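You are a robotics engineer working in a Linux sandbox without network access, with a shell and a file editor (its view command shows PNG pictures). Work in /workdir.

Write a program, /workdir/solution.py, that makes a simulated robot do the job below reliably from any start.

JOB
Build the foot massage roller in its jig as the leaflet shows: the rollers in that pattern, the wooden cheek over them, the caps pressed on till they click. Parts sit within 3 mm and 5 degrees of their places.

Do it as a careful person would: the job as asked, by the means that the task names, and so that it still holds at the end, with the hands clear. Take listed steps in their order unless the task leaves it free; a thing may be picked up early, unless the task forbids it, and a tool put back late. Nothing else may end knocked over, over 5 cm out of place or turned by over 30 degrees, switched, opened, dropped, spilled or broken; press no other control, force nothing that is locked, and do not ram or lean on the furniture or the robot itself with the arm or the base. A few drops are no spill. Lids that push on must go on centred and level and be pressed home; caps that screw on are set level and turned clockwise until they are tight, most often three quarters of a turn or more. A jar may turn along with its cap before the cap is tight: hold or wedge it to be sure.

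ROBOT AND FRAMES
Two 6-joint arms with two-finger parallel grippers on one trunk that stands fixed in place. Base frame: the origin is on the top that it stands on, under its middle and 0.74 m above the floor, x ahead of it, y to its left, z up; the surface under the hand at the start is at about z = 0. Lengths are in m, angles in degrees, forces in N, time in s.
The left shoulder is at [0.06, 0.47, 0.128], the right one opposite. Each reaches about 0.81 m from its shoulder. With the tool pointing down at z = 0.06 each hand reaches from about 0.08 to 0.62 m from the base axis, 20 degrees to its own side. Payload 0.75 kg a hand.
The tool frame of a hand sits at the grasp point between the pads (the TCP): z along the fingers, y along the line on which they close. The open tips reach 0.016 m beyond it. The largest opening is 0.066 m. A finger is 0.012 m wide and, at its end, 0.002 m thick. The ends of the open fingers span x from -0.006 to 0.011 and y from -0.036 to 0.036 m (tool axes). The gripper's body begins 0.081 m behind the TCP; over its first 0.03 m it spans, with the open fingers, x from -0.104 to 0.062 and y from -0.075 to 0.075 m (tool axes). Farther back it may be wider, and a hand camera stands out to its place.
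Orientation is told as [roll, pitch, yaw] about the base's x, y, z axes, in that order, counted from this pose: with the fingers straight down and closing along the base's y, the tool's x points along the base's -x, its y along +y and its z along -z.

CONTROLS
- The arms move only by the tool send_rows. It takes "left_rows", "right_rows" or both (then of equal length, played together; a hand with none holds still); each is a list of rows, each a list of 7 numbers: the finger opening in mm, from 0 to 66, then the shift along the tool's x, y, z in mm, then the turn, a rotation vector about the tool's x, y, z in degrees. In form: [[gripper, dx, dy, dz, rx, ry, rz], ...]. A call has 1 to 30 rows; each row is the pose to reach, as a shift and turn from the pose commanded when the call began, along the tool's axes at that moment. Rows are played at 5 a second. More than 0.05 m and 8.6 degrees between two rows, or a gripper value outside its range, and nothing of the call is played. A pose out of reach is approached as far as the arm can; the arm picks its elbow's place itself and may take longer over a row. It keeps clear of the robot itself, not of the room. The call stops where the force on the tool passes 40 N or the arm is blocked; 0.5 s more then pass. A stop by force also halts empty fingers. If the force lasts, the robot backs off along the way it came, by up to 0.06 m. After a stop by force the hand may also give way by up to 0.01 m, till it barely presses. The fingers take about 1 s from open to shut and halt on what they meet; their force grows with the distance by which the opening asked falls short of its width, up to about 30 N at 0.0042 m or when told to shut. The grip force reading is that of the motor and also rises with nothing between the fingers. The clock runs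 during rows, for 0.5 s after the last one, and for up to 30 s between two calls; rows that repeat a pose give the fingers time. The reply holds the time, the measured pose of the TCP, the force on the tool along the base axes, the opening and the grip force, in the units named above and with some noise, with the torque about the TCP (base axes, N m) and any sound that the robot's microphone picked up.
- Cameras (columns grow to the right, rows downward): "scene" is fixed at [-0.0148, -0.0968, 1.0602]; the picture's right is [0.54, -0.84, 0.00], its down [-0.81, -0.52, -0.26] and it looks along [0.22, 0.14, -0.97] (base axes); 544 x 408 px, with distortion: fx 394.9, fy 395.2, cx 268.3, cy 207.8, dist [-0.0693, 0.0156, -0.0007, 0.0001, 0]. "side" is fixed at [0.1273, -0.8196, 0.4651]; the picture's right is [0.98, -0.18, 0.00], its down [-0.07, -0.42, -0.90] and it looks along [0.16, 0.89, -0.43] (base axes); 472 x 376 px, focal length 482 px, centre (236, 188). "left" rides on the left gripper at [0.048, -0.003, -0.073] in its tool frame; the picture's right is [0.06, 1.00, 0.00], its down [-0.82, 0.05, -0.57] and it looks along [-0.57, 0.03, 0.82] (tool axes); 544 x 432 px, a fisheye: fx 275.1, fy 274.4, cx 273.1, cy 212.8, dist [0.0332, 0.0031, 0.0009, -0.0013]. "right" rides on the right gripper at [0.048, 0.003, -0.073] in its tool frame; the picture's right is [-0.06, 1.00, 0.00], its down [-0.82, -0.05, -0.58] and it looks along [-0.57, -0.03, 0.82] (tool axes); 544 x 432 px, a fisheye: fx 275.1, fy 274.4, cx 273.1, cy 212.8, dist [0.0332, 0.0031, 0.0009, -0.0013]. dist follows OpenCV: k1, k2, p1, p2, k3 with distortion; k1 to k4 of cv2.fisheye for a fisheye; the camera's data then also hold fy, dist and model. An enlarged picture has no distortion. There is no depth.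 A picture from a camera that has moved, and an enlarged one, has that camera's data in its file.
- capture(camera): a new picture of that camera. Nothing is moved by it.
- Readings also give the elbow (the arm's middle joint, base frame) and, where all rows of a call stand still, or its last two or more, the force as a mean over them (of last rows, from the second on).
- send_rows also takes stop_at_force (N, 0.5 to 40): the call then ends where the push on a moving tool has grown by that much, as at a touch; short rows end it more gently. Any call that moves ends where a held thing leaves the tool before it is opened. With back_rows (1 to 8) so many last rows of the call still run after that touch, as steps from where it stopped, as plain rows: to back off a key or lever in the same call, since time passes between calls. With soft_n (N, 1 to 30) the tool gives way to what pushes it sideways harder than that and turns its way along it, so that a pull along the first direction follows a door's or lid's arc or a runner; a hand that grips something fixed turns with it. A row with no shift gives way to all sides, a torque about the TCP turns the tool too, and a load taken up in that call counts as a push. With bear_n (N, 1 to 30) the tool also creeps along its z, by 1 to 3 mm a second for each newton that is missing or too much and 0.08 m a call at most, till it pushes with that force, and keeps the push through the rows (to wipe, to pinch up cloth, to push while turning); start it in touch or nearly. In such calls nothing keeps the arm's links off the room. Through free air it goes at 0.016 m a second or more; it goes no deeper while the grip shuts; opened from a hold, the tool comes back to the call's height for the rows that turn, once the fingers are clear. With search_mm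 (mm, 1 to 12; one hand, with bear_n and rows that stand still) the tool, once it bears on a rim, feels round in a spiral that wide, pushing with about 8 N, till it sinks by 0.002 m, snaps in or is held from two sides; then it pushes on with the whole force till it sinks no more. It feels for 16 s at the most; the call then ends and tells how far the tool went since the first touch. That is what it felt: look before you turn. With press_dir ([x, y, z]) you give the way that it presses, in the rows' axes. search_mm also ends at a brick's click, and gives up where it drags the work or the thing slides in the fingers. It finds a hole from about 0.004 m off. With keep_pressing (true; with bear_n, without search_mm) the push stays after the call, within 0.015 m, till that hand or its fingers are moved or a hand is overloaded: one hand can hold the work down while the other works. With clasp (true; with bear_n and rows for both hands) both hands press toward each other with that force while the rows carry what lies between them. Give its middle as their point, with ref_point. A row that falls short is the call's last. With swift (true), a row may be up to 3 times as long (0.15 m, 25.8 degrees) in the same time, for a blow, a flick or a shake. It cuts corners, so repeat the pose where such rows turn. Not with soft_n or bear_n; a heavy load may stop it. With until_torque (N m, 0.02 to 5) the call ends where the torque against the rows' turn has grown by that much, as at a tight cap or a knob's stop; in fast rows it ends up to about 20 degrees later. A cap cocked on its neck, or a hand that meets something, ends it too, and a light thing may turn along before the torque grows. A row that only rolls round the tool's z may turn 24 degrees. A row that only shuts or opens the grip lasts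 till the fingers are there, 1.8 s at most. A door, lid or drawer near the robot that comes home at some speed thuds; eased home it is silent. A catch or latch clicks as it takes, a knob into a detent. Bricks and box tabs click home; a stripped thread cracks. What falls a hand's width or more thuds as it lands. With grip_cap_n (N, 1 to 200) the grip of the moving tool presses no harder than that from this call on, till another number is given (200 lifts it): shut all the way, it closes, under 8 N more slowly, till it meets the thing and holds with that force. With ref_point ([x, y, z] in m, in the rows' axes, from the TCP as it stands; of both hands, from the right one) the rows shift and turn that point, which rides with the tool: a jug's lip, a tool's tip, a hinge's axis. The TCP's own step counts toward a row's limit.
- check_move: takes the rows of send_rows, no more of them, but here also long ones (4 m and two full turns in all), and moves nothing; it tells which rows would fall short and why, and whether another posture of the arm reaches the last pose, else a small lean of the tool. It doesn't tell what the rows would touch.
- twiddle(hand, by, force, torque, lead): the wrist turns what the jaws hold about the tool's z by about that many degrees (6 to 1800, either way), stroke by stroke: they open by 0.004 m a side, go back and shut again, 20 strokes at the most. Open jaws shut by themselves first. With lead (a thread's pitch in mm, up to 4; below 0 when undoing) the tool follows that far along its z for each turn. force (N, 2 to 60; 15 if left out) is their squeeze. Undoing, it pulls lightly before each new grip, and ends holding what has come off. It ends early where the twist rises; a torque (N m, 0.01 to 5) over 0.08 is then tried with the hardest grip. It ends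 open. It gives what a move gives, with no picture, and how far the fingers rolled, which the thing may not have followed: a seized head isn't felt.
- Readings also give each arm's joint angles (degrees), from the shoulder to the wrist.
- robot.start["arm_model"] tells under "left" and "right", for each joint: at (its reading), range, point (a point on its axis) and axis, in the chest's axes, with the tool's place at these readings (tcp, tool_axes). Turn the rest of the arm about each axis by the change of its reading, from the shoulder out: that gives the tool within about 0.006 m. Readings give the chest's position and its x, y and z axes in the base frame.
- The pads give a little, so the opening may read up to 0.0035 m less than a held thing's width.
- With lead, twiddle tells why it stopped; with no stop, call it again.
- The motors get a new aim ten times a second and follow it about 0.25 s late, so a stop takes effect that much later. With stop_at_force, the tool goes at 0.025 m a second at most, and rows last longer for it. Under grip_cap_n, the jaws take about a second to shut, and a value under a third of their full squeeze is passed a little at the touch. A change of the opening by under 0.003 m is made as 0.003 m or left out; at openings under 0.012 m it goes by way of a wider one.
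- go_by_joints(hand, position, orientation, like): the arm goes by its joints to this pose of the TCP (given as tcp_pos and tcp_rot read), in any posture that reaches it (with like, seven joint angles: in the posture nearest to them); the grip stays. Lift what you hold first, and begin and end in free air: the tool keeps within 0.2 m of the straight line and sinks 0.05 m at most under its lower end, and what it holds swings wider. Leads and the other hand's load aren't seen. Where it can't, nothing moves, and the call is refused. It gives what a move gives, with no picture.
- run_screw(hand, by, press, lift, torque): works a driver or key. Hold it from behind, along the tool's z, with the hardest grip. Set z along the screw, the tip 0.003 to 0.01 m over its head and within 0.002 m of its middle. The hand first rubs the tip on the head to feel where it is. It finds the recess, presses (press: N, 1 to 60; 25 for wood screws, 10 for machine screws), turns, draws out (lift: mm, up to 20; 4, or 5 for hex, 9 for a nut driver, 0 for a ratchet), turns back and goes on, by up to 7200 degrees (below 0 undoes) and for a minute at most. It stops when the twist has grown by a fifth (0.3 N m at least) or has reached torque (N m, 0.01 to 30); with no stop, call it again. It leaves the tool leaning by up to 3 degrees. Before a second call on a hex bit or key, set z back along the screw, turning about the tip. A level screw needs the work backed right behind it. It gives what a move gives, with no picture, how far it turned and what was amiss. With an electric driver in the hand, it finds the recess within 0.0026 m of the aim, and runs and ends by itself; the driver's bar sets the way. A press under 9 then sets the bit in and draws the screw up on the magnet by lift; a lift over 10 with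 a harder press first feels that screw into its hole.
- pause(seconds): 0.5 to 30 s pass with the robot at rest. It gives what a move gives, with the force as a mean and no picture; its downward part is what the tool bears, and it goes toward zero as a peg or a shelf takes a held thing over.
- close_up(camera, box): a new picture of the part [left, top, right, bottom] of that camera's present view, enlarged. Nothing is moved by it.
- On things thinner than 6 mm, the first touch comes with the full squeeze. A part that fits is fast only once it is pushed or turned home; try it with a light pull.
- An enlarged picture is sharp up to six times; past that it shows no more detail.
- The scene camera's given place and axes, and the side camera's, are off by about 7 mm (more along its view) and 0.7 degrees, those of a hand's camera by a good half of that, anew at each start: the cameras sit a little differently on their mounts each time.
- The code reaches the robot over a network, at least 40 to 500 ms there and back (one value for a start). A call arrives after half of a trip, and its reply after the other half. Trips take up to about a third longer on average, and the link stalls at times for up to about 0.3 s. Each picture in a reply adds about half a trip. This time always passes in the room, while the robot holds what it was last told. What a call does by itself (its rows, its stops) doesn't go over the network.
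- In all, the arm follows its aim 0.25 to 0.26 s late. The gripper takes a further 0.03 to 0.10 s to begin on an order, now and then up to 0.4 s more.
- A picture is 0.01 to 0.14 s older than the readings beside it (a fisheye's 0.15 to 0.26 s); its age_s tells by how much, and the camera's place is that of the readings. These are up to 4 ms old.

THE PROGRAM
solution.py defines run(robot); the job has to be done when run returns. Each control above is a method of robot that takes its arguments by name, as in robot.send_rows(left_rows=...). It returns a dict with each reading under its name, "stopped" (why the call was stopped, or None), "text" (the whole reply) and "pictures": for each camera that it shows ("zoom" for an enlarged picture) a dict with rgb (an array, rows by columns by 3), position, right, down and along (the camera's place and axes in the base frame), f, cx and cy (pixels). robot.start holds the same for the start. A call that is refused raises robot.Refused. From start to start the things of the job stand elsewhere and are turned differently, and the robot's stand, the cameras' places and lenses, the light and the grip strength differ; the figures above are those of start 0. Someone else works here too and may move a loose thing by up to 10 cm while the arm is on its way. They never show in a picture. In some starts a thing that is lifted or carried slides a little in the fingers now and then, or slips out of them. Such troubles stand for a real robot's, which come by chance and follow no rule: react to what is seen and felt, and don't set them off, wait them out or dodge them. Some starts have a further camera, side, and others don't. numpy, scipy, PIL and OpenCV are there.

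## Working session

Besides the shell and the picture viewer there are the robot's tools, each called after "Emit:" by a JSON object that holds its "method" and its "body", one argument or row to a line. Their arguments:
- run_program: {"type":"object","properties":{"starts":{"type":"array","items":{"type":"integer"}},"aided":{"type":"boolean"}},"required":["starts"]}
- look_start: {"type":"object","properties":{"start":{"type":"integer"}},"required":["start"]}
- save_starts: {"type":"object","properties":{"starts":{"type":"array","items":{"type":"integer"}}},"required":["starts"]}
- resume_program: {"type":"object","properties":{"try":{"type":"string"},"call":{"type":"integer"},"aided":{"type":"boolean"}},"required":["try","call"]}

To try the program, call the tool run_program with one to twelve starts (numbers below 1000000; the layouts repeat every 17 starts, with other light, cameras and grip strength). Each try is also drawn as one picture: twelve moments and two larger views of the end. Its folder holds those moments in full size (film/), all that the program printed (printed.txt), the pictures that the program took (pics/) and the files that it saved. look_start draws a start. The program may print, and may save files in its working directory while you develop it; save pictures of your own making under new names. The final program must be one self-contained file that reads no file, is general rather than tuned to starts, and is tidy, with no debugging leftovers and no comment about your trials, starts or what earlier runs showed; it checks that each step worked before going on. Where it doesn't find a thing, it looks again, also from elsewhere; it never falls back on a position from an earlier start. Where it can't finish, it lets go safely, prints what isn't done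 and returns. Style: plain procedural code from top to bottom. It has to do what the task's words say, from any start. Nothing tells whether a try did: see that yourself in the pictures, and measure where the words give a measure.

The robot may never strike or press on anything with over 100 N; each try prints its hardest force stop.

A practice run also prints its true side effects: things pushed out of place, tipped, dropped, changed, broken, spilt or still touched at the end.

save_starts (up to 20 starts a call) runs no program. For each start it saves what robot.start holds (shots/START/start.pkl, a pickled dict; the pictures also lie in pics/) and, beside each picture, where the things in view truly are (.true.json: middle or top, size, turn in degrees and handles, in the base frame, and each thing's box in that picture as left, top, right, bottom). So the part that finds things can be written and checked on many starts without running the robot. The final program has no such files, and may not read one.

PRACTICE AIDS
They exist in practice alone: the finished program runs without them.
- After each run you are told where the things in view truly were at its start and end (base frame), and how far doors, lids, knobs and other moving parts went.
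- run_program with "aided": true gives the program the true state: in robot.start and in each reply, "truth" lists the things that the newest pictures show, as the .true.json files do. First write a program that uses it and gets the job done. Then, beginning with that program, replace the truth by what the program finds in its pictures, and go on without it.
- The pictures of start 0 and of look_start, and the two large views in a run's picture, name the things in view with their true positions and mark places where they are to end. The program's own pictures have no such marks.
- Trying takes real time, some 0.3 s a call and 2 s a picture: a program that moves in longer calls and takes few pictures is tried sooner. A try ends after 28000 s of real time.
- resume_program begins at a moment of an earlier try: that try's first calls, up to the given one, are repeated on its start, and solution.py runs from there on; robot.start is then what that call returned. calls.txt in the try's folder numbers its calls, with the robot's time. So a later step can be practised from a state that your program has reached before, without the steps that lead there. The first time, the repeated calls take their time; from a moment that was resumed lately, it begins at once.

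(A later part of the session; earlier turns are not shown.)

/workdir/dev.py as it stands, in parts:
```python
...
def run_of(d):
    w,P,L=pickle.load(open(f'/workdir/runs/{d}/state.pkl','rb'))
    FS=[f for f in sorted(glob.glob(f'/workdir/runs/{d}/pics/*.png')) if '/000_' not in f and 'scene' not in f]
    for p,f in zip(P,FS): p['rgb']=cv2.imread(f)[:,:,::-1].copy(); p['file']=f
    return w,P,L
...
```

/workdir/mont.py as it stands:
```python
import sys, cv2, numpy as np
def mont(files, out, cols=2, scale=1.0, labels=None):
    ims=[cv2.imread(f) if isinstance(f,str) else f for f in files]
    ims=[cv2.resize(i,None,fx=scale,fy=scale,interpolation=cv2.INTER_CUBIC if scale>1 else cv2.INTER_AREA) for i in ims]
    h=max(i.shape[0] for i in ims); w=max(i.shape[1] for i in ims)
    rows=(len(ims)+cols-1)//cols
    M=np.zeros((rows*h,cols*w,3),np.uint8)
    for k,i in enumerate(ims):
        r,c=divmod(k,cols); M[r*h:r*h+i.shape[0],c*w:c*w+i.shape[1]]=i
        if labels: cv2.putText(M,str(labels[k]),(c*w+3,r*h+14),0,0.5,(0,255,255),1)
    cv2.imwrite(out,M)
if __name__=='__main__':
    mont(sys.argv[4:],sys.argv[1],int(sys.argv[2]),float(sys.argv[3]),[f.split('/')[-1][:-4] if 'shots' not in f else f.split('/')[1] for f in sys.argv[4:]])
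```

Emit:
{"method": "run_program", "body": {
  "starts": [106,115,116,104,113,103,107,114,102,109]
}}

```text
start 106: the program ran to its end; ended at 1185 s after 622 calls; force stops 2, the hardest at 46 N; side effects: none; picture: runs/010_start106/film.png
truly, at the start (base frame, m): ridged wooden roller middle [0.226, 0.264, 0.021], turned 129.0 degrees; orange barrel roller middle [0.144, -0.297, 0.021], turned 152.0 degrees; ridged wooden roller middle [0.132, 0.025, 0.021], turned 147.0 degrees; teal fluted roller middle [0.305, 0.479, 0.021], turned 20.0 degrees; ridged wooden roller middle [0.355, -0.28, 0.021], turned 88.0 degrees; teal fluted roller middle [0.162, 0.107, 0.021], turned 38.0 degrees; teal fluted roller middle [0.344, -0.004, 0.021], turned 10.0 degrees; ridged wooden roller middle [0.041, 0.184, 0.013], turned -92.0 degrees; teal fluted roller middle [0.363, -0.332, 0.021], turned 170.0 degrees; ridged wooden roller middle [0.336, -0.09, 0.021], turned -30.0 degrees; orange barrel roller middle [0.019, 0.335, 0.013], turned 62.0 degrees; ridged wooden roller middle [0.33, 0.157, 0.021], turned -93.0 degrees; dark wooden cheek middle [0.4, 0.379, 0.015], turned -159.0 degrees; black end cap middle [0.408, -0.217, 0.01], turned 105.0 degrees; black end cap middle [0.312, -0.262, 0.016], turned 13.0 degrees; black end cap middle [0.06, -0.194, 0.008], turned 47.0 degrees
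truly, at the end (base frame, m): ridged wooden roller middle [0.251, 0.135, 0.133], turned 111.0 degrees; orange barrel roller middle [0.252, 0.08, 0.055], turned -80.0 degrees; ridged wooden roller middle [0.252, 0.08, 0.081], turned 145.0 degrees; teal fluted roller middle [0.251, 0.135, 0.107], turned -48.0 degrees; ridged wooden roller middle [0.251, 0.026, 0.055], turned 172.0 degrees; teal fluted roller middle [0.252, 0.135, 0.081], turned 130.0 degrees; teal fluted roller middle [0.252, 0.025, 0.107], turned -40.0 degrees; ridged wooden roller middle [0.251, 0.135, 0.055], turned -58.0 degrees; teal fluted roller middle [0.251, 0.026, 0.081], turned -143.0 degrees; ridged wooden roller middle [0.251, 0.026, 0.133], turned -8.0 degrees; orange barrel roller middle [0.251, 0.08, 0.133], turned 85.0 degrees; ridged wooden roller middle [0.252, 0.08, 0.107], turned -8.0 degrees; dark wooden cheek middle [0.251, 0.081, 0.153], turned 90.0 degrees; black end cap middle [0.175, 0.002, 0.018], turned -137.0 degrees; black end cap middle [0.251, 0.025, 0.169], turned 51.0 degrees; black end cap middle [0.251, 0.08, 0.169], turned -70.0 degrees
Not done: cap on the left rod.
sim 1185 s, real 2690 s, cpu 146 s, calls 622, pics 137, mem 155

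start 115: the program ran to its end; ended at 1079 s after 617 calls; force stops 0; side effects: none; picture: runs/010_start115/film.png
truly, at the start (base frame, m): ridged wooden roller middle [0.392, 0.198, 0.021], turned 162.0 degrees; orange barrel roller middle [0.369, -0.223, 0.021], turned 81.0 degrees; ridged wooden roller middle [0.212, -0.063, 0.021], turned -176.0 degrees; teal fluted roller middle [0.339, 0.243, 0.021], turned -1.0 degrees; ridged wooden roller middle [0.283, -0.35, 0.021], turned -58.0 degrees; teal fluted roller middle [0.193, 0.034, 0.021], turned 178.0 degrees; teal fluted roller middle [0.197, -0.218, 0.021], turned 40.0 degrees; ridged wooden roller middle [0.432, 0.311, 0.021], turned 129.0 degrees; teal fluted roller middle [0.557, -0.306, 0.013], turned -163.0 degrees; ridged wooden roller middle [0.375, -0.007, 0.021], turned 93.0 degrees; orange barrel roller middle [0.208, 0.161, 0.021], turned 135.0 degrees; ridged wooden roller middle [0.505, -0.233, 0.013], turned 73.0 degrees; dark wooden cheek middle [0.032, 0.249, 0.007], turned -132.0 degrees; black end cap middle [0.253, -0.138, 0.016], turned -145.0 degrees; black end cap middle [0.345, -0.348, 0.016], turned -73.0 degrees; black end cap middle [0.162, -0.272, 0.01], turned 92.0 degrees
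truly, at the end (base frame, m): ridged wooden roller middle [0.3, 0.084, 0.055], turned 52.0 degrees; orange barrel roller middle [0.3, 0.029, 0.055], turned 94.0 degrees; ridged wooden roller middle [0.299, 0.03, 0.081], turned 143.0 degrees; teal fluted roller middle [0.3, 0.084, 0.107], turned -13.0 degrees; ridged wooden roller middle [0.3, -0.026, 0.055], turned 8.0 degrees; teal fluted roller middle [0.3, 0.084, 0.081], turned -176.0 degrees; teal fluted roller middle [0.3, -0.025, 0.107], turned 51.0 degrees; ridged wooden roller middle [0.3, 0.084, 0.133], turned 85.0 degrees; teal fluted roller middle [0.301, -0.026, 0.081], turned -105.0 degrees; ridged wooden roller middle [0.3, 0.029, 0.107], turned 29.0 degrees; orange barrel roller middle [0.3, 0.03, 0.133], turned 143.0 degrees; ridged wooden roller middle [0.3, -0.026, 0.133], turned 51.0 degrees; dark wooden cheek middle [0.3, 0.029, 0.153], turned -90.0 degrees; black end cap middle [0.3, 0.029, 0.169], turned 176.0 degrees; black end cap middle [0.3, -0.026, 0.169], turned -33.0 degrees; black end cap middle [0.162, -0.272, 0.01], turned 92.0 degrees
Not done: cap on the left rod.
sim 1079 s, real 2382 s, cpu 148 s, calls 617, pics 159, mem 156

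start 116: the program ran to its end; ended at 1049 s after 641 calls; force stops 0; side effects: none; picture: runs/010_start116/film.png
truly, at the start (base frame, m): ridged wooden roller middle [0.077, 0.277, 0.013], turned 28.0 degrees; orange barrel roller middle [0.279, -0.461, 0.021], turned 136.0 degrees; ridged wooden roller middle [0.222, 0.299, 0.021], turned 7.0 degrees; teal fluted roller middle [0.063, 0.123, 0.013], turned -166.0 degrees; ridged wooden roller middle [0.189, -0.088, 0.021], turned -95.0 degrees; teal fluted roller middle [0.145, 0.105, 0.013], turned 79.0 degrees; teal fluted roller middle [0.31, -0.375, 0.021], turned 25.0 degrees; ridged wooden roller middle [0.193, -0.022, 0.021], turned 113.0 degrees; teal fluted roller middle [0.291, -0.318, 0.021], turned 116.0 degrees; ridged wooden roller middle [0.165, -0.33, 0.018], turned -125.0 degrees; orange barrel roller middle [0.279, 0.213, 0.021], turned -132.0 degrees; ridged wooden roller middle [0.377, -0.321, 0.021], turned 27.0 degrees; dark wooden cheek middle [0.49, 0.19, 0.012], turned -9.0 degrees; black end cap middle [0.328, -0.437, 0.016], turned -18.0 degrees; black end cap middle [0.463, -0.364, 0.01], turned 92.0 degrees; leaflet middle [0.556, -0.104, 0.133], turned -93.0 degrees
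truly, at the end (base frame, m): ridged wooden roller middle [0.301, -0.016, 0.133], turned 98.0 degrees; orange barrel roller middle [0.301, -0.071, 0.055], turned 179.0 degrees; ridged wooden roller middle [0.301, -0.016, 0.055], turned 5.0 degrees; teal fluted roller middle [0.3, -0.016, 0.107], turned -152.0 degrees; ridged wooden roller middle [0.301, -0.07, 0.081], turned -98.0 degrees; teal fluted roller middle [0.301, -0.015, 0.081], turned 72.0 degrees; teal fluted roller middle [0.301, -0.125, 0.081], turned -10.0 degrees; ridged wooden roller middle [0.3, -0.07, 0.107], turned 127.0 degrees; teal fluted roller middle [0.301, -0.125, 0.107], turned 136.0 degrees; ridged wooden roller middle [0.301, -0.126, 0.055], turned 115.0 degrees; orange barrel roller middle [0.301, -0.071, 0.133], turned -22.0 degrees; ridged wooden roller middle [0.301, -0.126, 0.133], turned 36.0 degrees; dark wooden cheek middle [0.3, -0.07, 0.153], turned -90.0 degrees; black end cap middle [0.189, -0.119, 0.016], turned 74.0 degrees; black end cap middle [0.191, -0.193, 0.016], turned 61.0 degrees; black end cap middle [0.19, -0.045, 0.016], turned 125.0 degrees
Not done: cap on the right rod, cap on the middle rod, cap on the left rod.
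sim 1049 s, real 2497 s, cpu 129 s, calls 641, pics 135, mem 154

start 104: the program ran to its end; ended at 924 s after 523 calls; force stops 1, the hardest at 54 N; side effects: none; picture: runs/010_start104/film.png
truly, at the start (base frame, m): ridged wooden roller middle [0.26, 0.125, 0.021], turned -19.0 degrees; orange barrel roller middle [0.469, -0.404, 0.016], turned 109.0 degrees; ridged wooden roller middle [0.179, -0.205, 0.021], turned -92.0 degrees; teal fluted roller middle [0.5, 0.236, 0.013], turned 143.0 degrees; ridged wooden roller middle [0.115, -0.263, 0.013], turned -16.0 degrees; teal fluted roller middle [0.331, 0.14, 0.021], turned -12.0 degrees; teal fluted roller middle [0.324, -0.326, 0.021], turned 39.0 degrees; ridged wooden roller middle [0.39, 0.187, 0.021], turned 165.0 degrees; teal fluted roller middle [0.134, -0.114, 0.013], turned -15.0 degrees; ridged wooden roller middle [0.221, -0.128, 0.021], turned 166.0 degrees; orange barrel roller middle [0.043, 0.21, 0.013], turned -14.0 degrees; ridged wooden roller middle [0.375, -0.406, 0.021], turned -5.0 degrees; dark wooden cheek middle [0.258, 0.333, 0.015], turned -16.0 degrees; black end cap middle [0.291, -0.379, 0.016], turned 54.0 degrees; black end cap middle [0.408, -0.479, 0.016], turned 103.0 degrees; black end cap middle [0.252, -0.284, 0.016], turned -74.0 degrees
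truly, at the end (base frame, m): ridged wooden roller middle [0.3, -0.015, 0.055], turned -36.0 degrees; orange barrel roller middle [0.301, -0.07, 0.055], turned -172.0 degrees; ridged wooden roller middle [0.3, -0.069, 0.081], turned -98.0 degrees; teal fluted roller middle [0.3, -0.014, 0.107], turned 115.0 degrees; ridged wooden roller middle [0.3, -0.125, 0.133], turned -27.0 degrees; teal fluted roller middle [0.3, -0.014, 0.081], turned -52.0 degrees; teal fluted roller middle [0.3, -0.124, 0.081], turned 72.0 degrees; ridged wooden roller middle [0.299, -0.014, 0.133], turned 158.0 degrees; teal fluted roller middle [0.3, -0.124, 0.107], turned 18.0 degrees; ridged wooden roller middle [0.3, -0.069, 0.107], turned 95.0 degrees; orange barrel roller middle [0.3, -0.069, 0.133], turned -41.0 degrees; ridged wooden roller middle [0.3, -0.124, 0.055], turned 41.0 degrees; dark wooden cheek middle [0.299, -0.069, 0.153], turned 90.0 degrees; black end cap middle [0.3, -0.015, 0.169], turned 130.0 degrees; black end cap middle [0.3, -0.125, 0.169], turned 169.0 degrees; black end cap middle [0.3, -0.07, 0.169], turned -48.0 degrees
The foot massage roller is built.
sim 924 s, real 2160 s, cpu 110 s, calls 523, pics 108, mem 155

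start 113: the program ran to its end; ended at 1192 s after 551 calls; force stops 0; side effects: none; picture: runs/010_start113/film.png
truly, at the start (base frame, m): ridged wooden roller middle [0.193, 0.229, 0.021], turned 61.0 degrees; orange barrel roller middle [0.38, -0.162, 0.021], turned -150.0 degrees; ridged wooden roller middle [0.206, -0.095, 0.021], turned 147.0 degrees; teal fluted roller middle [0.307, 0.39, 0.021], turned 38.0 degrees; ridged wooden roller middle [0.302, -0.381, 0.021], turned 149.0 degrees; teal fluted roller middle [0.424, 0.337, 0.021], turned 80.0 degrees; teal fluted roller middle [0.207, -0.297, 0.021], turned -32.0 degrees; ridged wooden roller middle [0.261, 0.196, 0.021], turned -139.0 degrees; teal fluted roller middle [0.441, -0.289, 0.021], turned 18.0 degrees; ridged wooden roller middle [0.223, -0.163, 0.021], turned -71.0 degrees; orange barrel roller middle [0.156, 0.362, 0.016], turned 105.0 degrees; ridged wooden roller middle [0.326, -0.297, 0.021], turned 94.0 degrees; dark wooden cheek middle [0.181, 0.075, 0.015], turned -78.0 degrees; black end cap middle [0.547, -0.23, 0.008], turned 36.0 degrees; black end cap middle [0.247, -0.215, 0.016], turned -73.0 degrees; black end cap middle [0.477, -0.196, 0.008], turned -9.0 degrees
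truly, at the end (base frame, m): ridged wooden roller middle [0.301, 0.084, 0.133], turned 51.0 degrees; orange barrel roller middle [0.301, 0.03, 0.055], turned -128.0 degrees; ridged wooden roller middle [0.3, 0.03, 0.107], turned -126.0 degrees; teal fluted roller middle [0.301, 0.084, 0.107], turned 6.0 degrees; ridged wooden roller middle [0.3, -0.025, 0.055], turned -175.0 degrees; teal fluted roller middle [0.301, 0.085, 0.081], turned 24.0 degrees; teal fluted roller middle [0.301, -0.025, 0.081], turned -14.0 degrees; ridged wooden roller middle [0.301, 0.084, 0.055], turned -146.0 degrees; teal fluted roller middle [0.301, -0.025, 0.107], turned 53.0 degrees; ridged wooden roller middle [0.301, 0.029, 0.081], turned -81.0 degrees; orange barrel roller middle [0.3, 0.029, 0.133], turned 83.0 degrees; ridged wooden roller middle [0.301, -0.025, 0.133], turned 115.0 degrees; dark wooden cheek middle [0.3, 0.029, 0.153], turned -90.0 degrees; black end cap middle [0.301, 0.085, 0.169], turned 169.0 degrees; black end cap middle [0.3, -0.025, 0.169], turned -70.0 degrees; black end cap middle [0.301, 0.03, 0.169], turned -61.0 degrees
The foot massage roller is built.
sim 1192 s, real 2525 s, cpu 126 s, calls 551, pics 121, mem 155

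start 103: the program ran to its end; ended at 1033 s after 554 calls; force stops 0; side effects: none; picture: runs/010_start103/film.png
truly, at the start (base frame, m): ridged wooden roller middle [0.164, 0.213, 0.021], turned 165.0 degrees; orange barrel roller middle [0.244, -0.412, 0.021], turned -99.0 degrees; ridged wooden roller middle [0.128, 0.298, 0.021], turned -167.0 degrees; teal fluted roller middle [0.228, 0.349, 0.021], turned 65.0 degrees; ridged wooden roller middle [0.349, -0.343, 0.021], turned -23.0 degrees; teal fluted roller middle [0.48, 0.205, 0.013], turned -141.0 degrees; teal fluted roller middle [0.136, -0.085, 0.021], turned 136.0 degrees; ridged wooden roller middle [0.166, -0.003, 0.021], turned 28.0 degrees; teal fluted roller middle [0.203, -0.273, 0.021], turned 131.0 degrees; ridged wooden roller middle [0.117, -0.173, 0.019], turned -61.0 degrees; orange barrel roller middle [0.206, 0.278, 0.021], turned -37.0 degrees; ridged wooden roller middle [0.358, -0.156, 0.021], turned -76.0 degrees; dark wooden cheek middle [0.288, 0.364, 0.015], turned 90.0 degrees; black end cap middle [0.14, -0.375, 0.016], turned 19.0 degrees; black end cap middle [0.18, -0.371, 0.016], turned 48.0 degrees; black end cap middle [0.392, -0.414, 0.016], turned 83.0 degrees
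truly, at the end (base frame, m): ridged wooden roller middle [0.251, 0.035, 0.055], turned 170.0 degrees; orange barrel roller middle [0.251, -0.02, 0.055], turned -51.0 degrees; ridged wooden roller middle [0.25, 0.035, 0.133], turned -174.0 degrees; teal fluted roller middle [0.25, 0.034, 0.107], turned 7.0 degrees; ridged wooden roller middle [0.251, -0.074, 0.055], turned 36.0 degrees; teal fluted roller middle [0.25, 0.035, 0.081], turned -173.0 degrees; teal fluted roller middle [0.251, -0.075, 0.107], turned 136.0 degrees; ridged wooden roller middle [0.25, -0.02, 0.107], turned 53.0 degrees; teal fluted roller middle [0.251, -0.075, 0.081], turned 138.0 degrees; ridged wooden roller middle [0.25, -0.075, 0.133], turned 174.0 degrees; orange barrel roller middle [0.25, -0.02, 0.133], turned -55.0 degrees; ridged wooden roller middle [0.25, -0.02, 0.081], turned -68.0 degrees; dark wooden cheek middle [0.25, -0.021, 0.153], turned 90.0 degrees; black end cap middle [0.14, -0.375, 0.016], turned 19.0 degrees; black end cap middle [0.25, -0.075, 0.169], turned 112.0 degrees; black end cap middle [0.25, -0.02, 0.169], turned 34.0 degrees
Not done: cap on the left rod.
sim 1033 s, real 2303 s, cpu 124 s, calls 554, pics 121, mem 155

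start 107: the program ran to its end; ended at 811 s after 437 calls; force stops 0; side effects: none; picture: runs/010_start107/film.png
truly, at the start (base frame, m): ridged wooden roller middle [0.25, 0.361, 0.021], turned 80.0 degrees; orange barrel roller middle [0.472, -0.372, 0.013], turned -53.0 degrees; ridged wooden roller middle [0.145, 0.029, 0.021], turned 13.0 degrees; teal fluted roller middle [0.114, 0.172, 0.018], turned 76.0 degrees; ridged wooden roller middle [0.162, -0.253, 0.021], turned 73.0 degrees; teal fluted roller middle [0.308, 0.201, 0.021], turned 117.0 degrees; teal fluted roller middle [0.325, -0.095, 0.021], turned 0.0 degrees; ridged wooden roller middle [0.164, 0.29, 0.021], turned 37.0 degrees; teal fluted roller middle [0.132, -0.048, 0.021], turned -4.0 degrees; ridged wooden roller middle [0.234, -0.323, 0.021], turned -84.0 degrees; orange barrel roller middle [0.137, 0.11, 0.021], turned 8.0 degrees; ridged wooden roller middle [0.077, -0.139, 0.013], turned 158.0 degrees; dark wooden cheek middle [0.372, 0.324, 0.015], turned 172.0 degrees; black end cap middle [0.359, -0.172, 0.016], turned -95.0 degrees; black end cap middle [0.173, -0.353, 0.016], turned -128.0 degrees; black end cap middle [0.148, -0.193, 0.016], turned -72.0 degrees
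truly, at the end (base frame, m): ridged wooden roller middle [0.25, 0.034, 0.133], turned 46.0 degrees; orange barrel roller middle [0.251, -0.021, 0.055], turned -8.0 degrees; ridged wooden roller middle [0.251, -0.021, 0.107], turned 34.0 degrees; teal fluted roller middle [0.25, 0.034, 0.081], turned -152.0 degrees; ridged wooden roller middle [0.251, -0.075, 0.133], turned 63.0 degrees; teal fluted roller middle [0.251, 0.034, 0.107], turned 91.0 degrees; teal fluted roller middle [0.25, -0.076, 0.081], turned 78.0 degrees; ridged wooden roller middle [0.251, 0.035, 0.055], turned 26.0 degrees; teal fluted roller middle [0.25, -0.075, 0.107], turned -28.0 degrees; ridged wooden roller middle [0.25, -0.076, 0.055], turned -53.0 degrees; orange barrel roller middle [0.251, -0.02, 0.133], turned 2.0 degrees; ridged wooden roller middle [0.251, -0.021, 0.081], turned 142.0 degrees; dark wooden cheek middle [0.25, -0.021, 0.153], turned 90.0 degrees; black end cap middle [0.25, 0.034, 0.169], turned -79.0 degrees; black end cap middle [0.25, -0.076, 0.169], turned -91.0 degrees; black end cap middle [0.25, -0.021, 0.169], turned -74.0 degrees
The foot massage roller is built.
sim 810 s, real 1897 s, cpu 101 s, calls 437, pics 95, mem 155

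start 114: the program ran to its end; ended at 871 s after 442 calls; force stops 0; side effects: none; picture: runs/010_start114/film.png
truly, at the start (base frame, m): ridged wooden roller middle [0.177, 0.344, 0.021], turned 50.0 degrees; orange barrel roller middle [0.523, -0.239, 0.013], turned -63.0 degrees; ridged wooden roller middle [0.242, 0.426, 0.021], turned 152.0 degrees; teal fluted roller middle [0.412, 0.288, 0.021], turned -139.0 degrees; ridged wooden roller middle [0.183, -0.23, 0.021], turned 98.0 degrees; teal fluted roller middle [0.22, 0.208, 0.021], turned -109.0 degrees; teal fluted roller middle [0.188, -0.017, 0.021], turned -30.0 degrees; ridged wooden roller middle [0.165, 0.131, 0.018], turned 121.0 degrees; teal fluted roller middle [0.25, -0.239, 0.021], turned 24.0 degrees; ridged wooden roller middle [0.216, -0.304, 0.021], turned 179.0 degrees; orange barrel roller middle [0.242, 0.344, 0.021], turned -157.0 degrees; ridged wooden roller middle [0.238, -0.104, 0.021], turned 11.0 degrees; dark wooden cheek middle [0.435, 0.412, 0.015], turned 27.0 degrees; black end cap middle [0.29, -0.308, 0.016], turned 150.0 degrees; black end cap middle [0.372, -0.29, 0.016], turned 130.0 degrees; black end cap middle [0.429, -0.318, 0.016], turned -71.0 degrees
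truly, at the end (base frame, m): ridged wooden roller middle [0.3, 0.134, 0.055], turned 6.0 degrees; orange barrel roller middle [0.3, 0.079, 0.055], turned 5.0 degrees; ridged wooden roller middle [0.3, 0.134, 0.133], turned 110.0 degrees; teal fluted roller middle [0.3, 0.134, 0.107], turned -177.0 degrees; ridged wooden roller middle [0.3, 0.025, 0.133], turned 83.0 degrees; teal fluted roller middle [0.299, 0.135, 0.081], turned -173.0 degrees; teal fluted roller middle [0.299, 0.024, 0.107], turned 10.0 degrees; ridged wooden roller middle [0.3, 0.079, 0.107], turned -129.0 degrees; teal fluted roller middle [0.3, 0.024, 0.081], turned 83.0 degrees; ridged wooden roller middle [0.301, 0.024, 0.055], turned -177.0 degrees; orange barrel roller middle [0.3, 0.079, 0.133], turned 176.0 degrees; ridged wooden roller middle [0.3, 0.079, 0.081], turned 29.0 degrees; dark wooden cheek middle [0.3, 0.078, 0.153], turned -90.0 degrees; black end cap middle [0.3, 0.079, 0.169], turned 43.0 degrees; black end cap middle [0.3, 0.134, 0.169], turned 19.0 degrees; black end cap middle [0.3, 0.024, 0.169], turned -12.0 degrees
The foot massage roller is built.
sim 871 s, real 2121 s, cpu 96 s, calls 442, pics 93, mem 155

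start 102: the program ran to its end; ended at 794 s after 473 calls; force stops 0; side effects: none; picture: runs/010_start102/film.png
truly, at the start (base frame, m): ridged wooden roller middle [0.193, 0.246, 0.021], turned 169.0 degrees; orange barrel roller middle [0.385, -0.331, 0.021], turned 146.0 degrees; ridged wooden roller middle [0.403, -0.086, 0.021], turned 88.0 degrees; teal fluted roller middle [0.322, 0.409, 0.021], turned 41.0 degrees; ridged wooden roller middle [0.212, -0.329, 0.021], turned -18.0 degrees; teal fluted roller middle [0.389, 0.108, 0.021], turned 102.0 degrees; teal fluted roller middle [0.501, -0.293, 0.013], turned -8.0 degrees; ridged wooden roller middle [0.18, 0.344, 0.021], turned 8.0 degrees; teal fluted roller middle [0.323, -0.137, 0.021], turned -171.0 degrees; ridged wooden roller middle [0.252, -0.271, 0.021], turned 108.0 degrees; orange barrel roller middle [0.26, 0.301, 0.021], turned -43.0 degrees; ridged wooden roller middle [0.193, -0.114, 0.021], turned -110.0 degrees; dark wooden cheek middle [0.392, 0.275, 0.015], turned -90.0 degrees; black end cap middle [0.517, -0.21, 0.008], turned 14.0 degrees; black end cap middle [0.376, 0.023, 0.016], turned -5.0 degrees; black end cap middle [0.207, -0.218, 0.016], turned -144.0 degrees
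truly, at the end (base frame, m): ridged wooden roller middle [0.3, 0.085, 0.055], turned 170.0 degrees; orange barrel roller middle [0.301, 0.03, 0.055], turned -172.0 degrees; ridged wooden roller middle [0.3, 0.03, 0.107], turned 66.0 degrees; teal fluted roller middle [0.3, 0.085, 0.107], turned -8.0 degrees; ridged wooden roller middle [0.301, -0.025, 0.055], turned 7.0 degrees; teal fluted roller middle [0.301, 0.085, 0.081], turned 50.0 degrees; teal fluted roller middle [0.301, -0.025, 0.081], turned 40.0 degrees; ridged wooden roller middle [0.301, 0.085, 0.133], turned 8.0 degrees; teal fluted roller middle [0.301, -0.025, 0.107], turned -167.0 degrees; ridged wooden roller middle [0.3, -0.025, 0.133], turned 96.0 degrees; orange barrel roller middle [0.301, 0.03, 0.133], turned -67.0 degrees; ridged wooden roller middle [0.301, 0.03, 0.081], turned -94.0 degrees; dark wooden cheek middle [0.3, 0.029, 0.153], turned -90.0 degrees; black end cap middle [0.301, 0.03, 0.169], turned -22.0 degrees; black end cap middle [0.3, 0.085, 0.169], turned -41.0 degrees; black end cap middle [0.301, -0.025, 0.169], turned -135.0 degrees
The foot massage roller is built.
sim 794 s, real 1973 s, cpu 99 s, calls 473, pics 101, mem 155

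start 109: the program ran to its end; ended at 885 s after 555 calls; force stops 0; side effects: none; picture: runs/010_start109/film.png
truly, at the start (base frame, m): ridged wooden roller middle [0.179, 0.31, 0.021], turned 61.0 degrees; orange barrel roller middle [0.284, -0.348, 0.021], turned -147.0 degrees; ridged wooden roller middle [0.294, 0.406, 0.021], turned 48.0 degrees; teal fluted roller middle [0.403, 0.115, 0.021], turned 107.0 degrees; ridged wooden roller middle [0.308, -0.281, 0.021], turned -156.0 degrees; teal fluted roller middle [0.247, 0.193, 0.021], turned 158.0 degrees; teal fluted roller middle [0.311, -0.115, 0.021], turned 158.0 degrees; ridged wooden roller middle [0.219, 0.089, 0.021], turned -100.0 degrees; teal fluted roller middle [0.413, -0.293, 0.021], turned -132.0 degrees; ridged wooden roller middle [0.54, -0.309, 0.013], turned -56.0 degrees; orange barrel roller middle [0.199, 0.372, 0.021], turned -130.0 degrees; ridged wooden roller middle [0.153, -0.095, 0.013], turned 119.0 degrees; dark wooden cheek middle [0.391, 0.388, 0.015], turned -98.0 degrees; black end cap middle [0.42, -0.024, 0.016], turned -155.0 degrees; black end cap middle [0.399, -0.357, 0.016], turned -42.0 degrees; black end cap middle [0.21, -0.373, 0.016], turned -91.0 degrees
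truly, at the end (base frame, m): ridged wooden roller middle [0.301, 0.085, 0.055], turned 97.0 degrees; orange barrel roller middle [0.301, 0.03, 0.055], turned -104.0 degrees; ridged wooden roller middle [0.3, 0.085, 0.133], turned 9.0 degrees; teal fluted roller middle [0.3, 0.085, 0.081], turned 88.0 degrees; ridged wooden roller middle [0.301, -0.025, 0.133], turned -129.0 degrees; teal fluted roller middle [0.301, 0.085, 0.107], turned -173.0 degrees; teal fluted roller middle [0.3, -0.024, 0.107], turned 126.0 degrees; ridged wooden roller middle [0.3, 0.03, 0.107], turned -39.0 degrees; teal fluted roller middle [0.301, -0.025, 0.081], turned -85.0 degrees; ridged wooden roller middle [0.301, -0.024, 0.055], turned 7.0 degrees; orange barrel roller middle [0.301, 0.03, 0.133], turned -128.0 degrees; ridged wooden roller middle [0.3, 0.03, 0.081], turned 127.0 degrees; dark wooden cheek middle [0.301, 0.03, 0.153], turned -90.0 degrees; black end cap middle [0.301, 0.085, 0.169], turned -99.0 degrees; black end cap middle [0.301, 0.03, 0.169], turned -21.0 degrees; black end cap middle [0.3, -0.025, 0.169], turned -58.0 degrees
The foot massage roller is built.
sim 885 s, real 2134 s, cpu 110 s, calls 555, pics 114, mem 156
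```

```bash
cd /workdir; sort -k2 -n v/mem.txt | tail -1
for s in 106 115 116 103; do echo == $s; grep -v " pic " runs/010_start$s/log.txt | grep -v settled | awk '/SLOT cap/{f=1} f' | cut -c1-175 | tail -n +$([ $s = 116 ] && echo 1 || echo 22) | head -$([ $s = 106 ] && echo 42 || echo 24); done
```

```text
13:22:48 1145 21 0.11
== 106
 857.6 near 0.65 [ 411.38 -216.45    6.5 ] [0. 0. 1.]
 857.6 gave up
 866.7 SLOT cap 1 168.80
 866.7 grasp right [ 415.51 -216.43    9.43] axis [ 0.1  -0.99  0.09] cost 115.97 held [-0.91 -0.   -0.42] [ 23.35  28.36  93.09  26.75  69.61 100.93]
 879.3 near 0.84 [ 416.01 -216.24    9.43] [0.98 0.17 0.13]
 879.3 grasp right [ 416.01 -216.24    9.43] axis [0.98 0.17 0.13] cost 118.38 held [-0.91  0.   -0.42] [25.99 33.29 83.76 19.78 79.3   6.23]
 890.7 near 0.92 [ 415.2  -215.2     9.21] [0.98 0.15 0.1 ]
 896.1 gripped 19.00 31.50 [ 1.34  0.   14.9 ]
 897.6 set down [148.88  22.44  31.4 ]
 910.0 STOP stopped in row 8 (right hand): the force on the tool passed its limit at 44 N (the readings are from after the stop); the commanded pose is now the measured one  [
 911.1 STOP stopped in row 3 (right hand): the force on the tool passed its limit at 46 N (the readings are from after the stop); the commanded pose is now the measured one  [
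 928.8 SLOT cap 1 168.80
 928.8 grasp left [  66.75 -192.63    7.55] axis [-0. -0.  1.] cost 1.81 held [-0.5  -0.   -0.87] [ 86.17  50.82  53.63  12.96  48.27 -18.  ]
 945.1 near 0.98 [  62.68 -193.97    9.5 ] [ 0. -0.  1.]
 949.9 gripped 18.70 32.30 [ 3.63  0.   13.54]
 951.4 fitting 0.00 drop 0.00 [ 62.83  -4.41 106.74   1.6   49.8    4.23]
 958.2 in hand 0.97 [ 0.78 -1.4  -3.45] [-0.04 -1.78  0.  ] 18.70
 958.2 set down [144.73 132.11  27.99]
 983.3 SLOT cap 1 168.80
 983.3 grasp right [181.56   3.13  16.07] axis [0. 0. 1.] cost 4.31 held [-0.64 -0.   -0.77] [ 88.58  46.91  63.32 -32.72  94.01 126.56]
1003.7 near 0.92 [181.81   3.08  17.7 ] [-0.54  0.84  0.06]
1003.7 grasp left [181.81   3.08  17.7 ] axis [-0.54  0.84  0.06] cost 11.80 held [-0.71  0.   -0.71] [ 81.38  17.04 120.2  -72.14  18.83 -85.48]
1030.3 near 0.92 [179.65   3.88  18.42] [-0.56  0.82  0.1 ]
1030.3 grasp right [179.65   3.88  18.42] axis [-0.56  0.82  0.1 ] cost 6.03 held [-0.71  0.   -0.71] [ 85.21  60.1   37.95 -24.34 114.21 -41.32]
1058.1 near 0.90 [180.72   1.21  17.76] [ 0.57 -0.82  0.09]
1058.1 grasp left [180.72   1.21  17.76] axis [ 0.57 -0.82  0.09] cost 168.96 held [-0.71  0.    0.71] [  83.81   18.45  123.38 -104.15   25.6   129.28]
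1080.8 near 0.92 [178.18   3.6   19.36] [-0.56  0.82  0.1 ]
1080.8 gave up
1090.2 SLOT cap 1 168.80
1090.2 no grasp
1093.9 SLOT cap 1 168.80
1093.9 grasp left [145.45 133.28  15.23] axis [-0.  0.  1.] cost 0.78 held [ 0. -0. -1.] [ 74.95   9.82 118.47   4.26  53.21 -77.14]
1104.1 near 0.98 [144.95 133.93  17.5 ] [-0.  0.  1.]
1110.5 gripped 18.70 32.00 [2.49 0.   9.45]
1112.0 fitting 0.02 drop 0.00 [61.85 15.04 77.14  4.33 89.63  1.99]
1121.2 in hand 0.91 [ 1.06 -1.07  1.06] [-0.06 -0.91 -0.  ] 18.70
1133.5 in hand 0.84 [ 0.86 -0.15 -0.84] [-0.53  1.19 -0.  ] 18.70
1133.5 entered [ 0.18  1.52 -7.91] [-0.5  2.1  9.7]
1135.2 SOUND snap
1135.2 press 6 True [0.73 1.2  1.12] [-1.3  1.6 14.8]
1136.5 press 13 True [0.6  1.27 1.04] [-1.3  0.4 16. ]
1137.6 let go [259.84  80.38 180.46]
== 115
 732.3 SLOT cap 1 168.80
 732.3 grasp right [ 255.72 -137.23   14.76] axis [0. 0. 1.] cost 1.64 held [-0.34 -0.   -0.94] [ 52.69  11.62 119.29  21.2   41.43 -72.46]
 743.8 near 0.98 [ 254.99 -137.18   16.28] [-0. -0.  1.]
 748.0 gripped 18.70 23.80 [ 4.33  0.   13.17]
 749.5 fitting 0.01 drop 0.00 [ 64.35  27.6   60.42  -0.16  73.45 -10.8 ]
 755.4 in hand 0.94 [-0.82  0.81 -0.5 ] [-0.07  0.04  0.  ] 18.70
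 760.6 in hand 0.83 [ 0.03 -0.16 -0.01] [-0.09  0.25  0.  ] 18.70
 760.6 entered [ 0.43  0.28 -5.84] [ 6.  10.3  2.5]
 762.1 press 6 False [0.12 0.16 2.29] [ 0.6 -0.6  7.9]
 763.3 SOUND snap
 763.3 press 13 True [ 0.15 -0.12  1.42] [ 2.9  5.4 12.2]
 764.5 press 20 True [ 0.04 -0.14  1.37] [ 2.   4.3 14.8]
 765.5 let go [302.92  29.39 183.28]
 772.0 in place 0.75 [-0.05 -0.07 -0.9 ]
 772.0 SLOT cap 2 168.80
 772.0 grasp right [ 164.19 -273.36   18.39] axis [-0.01 -1.    0.04] cost 19.76 held [ 0.82  0.   -0.57] [ 41.5  -21.69 161.94  51.91  30.02 -95.3 ]
 784.2 near 0.50 [ 165.2  -275.53   18.  ] [-0.    0.98  0.22]
 784.2 gave up
 790.3 SLOT cap 2 168.80
 790.3 grasp right [ 164.12 -273.44   18.74] axis [-0.01 -1.    0.04] cost 24.82 held [ 0.82 -0.   -0.57] [ 41.38 -21.8  161.95  51.92  30.17 -95.41]
 798.9 near 0.75 [ 164.59 -283.95   20.34] [-0.99 -0.1   0.11]
 798.9 grasp right [ 164.59 -283.95   20.34] axis [-0.99 -0.1   0.11] cost 5.98 held [-0.64  0.   -0.77] [105.43  -5.66 155.97 -61.95  54.8  -35.05]
 811.3 near 0.77 [ 165.41 -274.3    19.43] [-0.02 -1.    0.06]
 811.3 grasp right [ 165.41 -274.3    19.43] axis [-0.02 -1.    0.06] cost 26.22 held [ 0.82 -0.   -0.57] [ 41.97 -22.13 161.54  49.22  29.86 -91.71]
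== 116
 597.3 SLOT cap 0 168.80
 597.3 grasp right [ 329.54 -438.12   14.5 ] axis [-0.  0.  1.] cost 0.52 held [ 0.  0. -1.] [  7.96  -0.33 133.49  -3.15  47.44   0.92]
 609.6 near 0.92 [ 328.17 -435.     17.26] [ 0. -0.  1.]
 615.7 gripped 18.70 26.40 [ 2.97  0.   10.17]
 617.0 fitting 0.01 drop 0.00 [56.44 13.67 80.12 -3.16 87.   -3.69]
 622.6 in hand 0.84 [-2.42  0.56  0.6 ] [  0.07 -30.05  -0.02] 18.70
 622.6 fitting 0.65 drop 0.00 [ 46.18  27.95  63.66  19.02 110.06  49.76]
 629.0 in hand 0.92 [ 4.22  0.28 -3.31] [-0.1  20.82 -0.01] 18.70
 629.0 set down [ 189.93 -112.32   25.59]
 649.8 SLOT cap 0 168.80
 649.8 grasp right [ 499.23 -431.84    7.1 ] axis [-0.  0.  1.] cost 0.52 held [-0.  0. -1.] [ 6.19 26.99 94.21 -3.16 59.6  -2.33]
 658.6 near 0.98 [ 499.31 -430.78    9.5 ] [ 0. -0.  1.]
 662.5 gripped 18.00 27.00 [ 3.68  0.   10.6 ]
 663.8 fitting 0.01 drop 0.00 [56.45 13.87 79.76 -3.16 87.24 -3.31]
 670.1 in hand 0.87 [-2.18  0.39  0.2 ] [ -0.03 -16.86   0.  ] 18.00
 675.8 in hand 0.95 [ 5.33  0.58 -6.83] [0.15 5.19 0.  ] 18.00
 675.8 entered [-0.73 -0.84 -0.77] [5.2 7.8 2.5]
 677.0 fitting 0.01 drop 0.00 [ 55.05  26.48  62.41  -0.44 108.62  10.77]
 679.6 in hand 0.83 [-0.47 -0.15  0.71] [ 0.04 -0.56  0.  ] 18.00
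 684.7 in hand 0.83 [-1.17 -0.07  0.28] [ 0.23 -2.6   0.01] 17.80
 684.7 entered [ 2.09  1.29 -8.76] [6.8 7.7 2.6]
 685.9 press 6 False [ 2.16  0.17 -0.67] [ 5.5  7.3 15.3]
 687.1 press 13 False [ 2.14  0.2  -0.7 ] [-4.  -5.6 12. ]
 688.2 press 20 False [ 2.26  0.26 -0.78] [ 3.5  5.2 20.9]
== 103
 798.4 gripped 18.40 33.10 [ 1.35  0.   11.93]
 799.9 fitting 0.09 drop 0.00 [ 67.58  26.97  60.29  -5.5  105.61 -25.79]
 806.3 in hand 0.97 [ 0.38 -0.27  1.67] [ 0.03 -5.81  0.  ] 18.40
 812.4 in hand 0.97 [0.17 0.26 0.11] [-0.01 -0.57  0.  ] 18.40
 812.4 entered [-0.42  0.66 -8.76] [ 7.6 14.5  5.2]
 814.0 SOUND snap
 814.0 press 6 True [-0.37  0.44 -0.05] [ 1.3  3.  15.7]
 815.4 press 13 True [-0.29  0.43 -0.06] [ 2.1  5.3 19.3]
 816.5 let go [248.64 -71.38 181.08]
 824.4 in place 0.96 [-0.63 -0.08  0.59]
 824.4 SLOT cap 1 168.80
 824.4 grasp right [138.81 -71.63  15.27] axis [-0. -0.  1.] cost 1.27 held [-0. -0. -1.] [  79.73   19.54  103.96    0.49   55.15 -112.23]
 843.2 near 1.00 [139.05 -71.48  16.93] [-0. -0.  1.]
 850.2 gripped 18.60 32.20 [3.28 0.   9.05]
 851.8 fitting 0.16 drop 0.00 [67.43 27.36 58.74  0.56 92.73  4.97]
 862.6 in hand 0.85 [-0.02  0.08  0.39] [ 0.07 -0.72  0.  ] 18.60
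 868.6 in hand 0.85 [ 0.79  0.03 -1.1 ] [0.1  0.89 0.  ] 18.60
 868.6 entered [-0.47 -0.24 -6.35] [ 5.2 13.7  5.6]
 870.4 SOUND snap
 870.4 press 6 True [-0.13  0.19  2.23] [-2.2 -2.9 12.7]
 871.7 press 13 True [-0.13  0.19  2.23] [ 1.7  2.3 18.3]
 872.9 let go [251.41 -20.29 180.56]
 879.5 in place 0.90 [-0.49  0.01  0.63]
 879.5 SLOT cap 2 168.80
```

```bash
cd /workdir; cat > t31.py <<'E'
from dev import *
ims=[]
for d,mx in(('010_start106',6),('010_start115',3),('010_start116',3)):
    w,P,L=run_of(d); n=0
    for p in P:
        if p.get('loose',[0])[0]=='cap' and (p['loose'][1][2,2]<.9 or d[-1]=='6' and p['t']>850 and p['t']<1010 and d[-3:]=='106' and p['loose'][1][0,3]>.15) and n<mx:
            n+=1; im=(255*(p['rgb'][:,:,::-1]/255.)**.55).astype(np.uint8)[90:-90,90:-90]; im=cv2.resize(im,(360,360)); cv2.putText(im,'%s %d'%(d[-3:],p['t']),(3,14),0,.5,(0,0,255),1); ims.append(im)
ims=ims[:12]; ims+=[ims[0]*0]*(-len(ims)%4)
cv2.imwrite('v/a.png',np.vstack([np.hstack(ims[i:i+4]) for i in range(0,len(ims),4)]))
E
python3 t31.py; grep -A8 "879.5 SLOT cap 2" runs/010_start103/log.txt | grep -v " pic "| cut -c1-170 | head -12; grep -n "set down" -B3 -A6 runs/010_start106/log.txt | sed -n 1,12p | cut -c1-330 | grep STOP
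```

```text
 879.5 SLOT cap 2 168.80
 879.5 grasp right [ 134.39 -376.95   14.5 ] axis [ 0. -0.  1.] cost 6.48 held [ 0.5   0.   -0.87] [ 59.86  -4.23 144.96  -4.23  67.44  -8.42]
 891.2 near 1.00 [ 134.74 -377.29   15.4 ] [ 0. -0.  1.]
 893.6 STOP None w 1 (row 1: the arm would meet the robot's body; short by 0.005 m and 2.0 degrees)
right j [ 59.81 -11.89 142.11  -4.02  78.73  -9.22]
 895.1 pick failed
161- 496.8 STOP None w 2 (row 2: joint 5 at its end (1 is at the shoulder); short by 0.005 m and 0.0 degrees)
164- 498.9 STOP None w 2 (row 2: joint 5 at its end (1 is at the shoulder); short by 0.005 m and 0.0 degrees)
167- 501.4 STOP None w 2 (row 2: joint 5 at its end (1 is at the shoulder); short by 0.011 m and 1.0 degrees)
```

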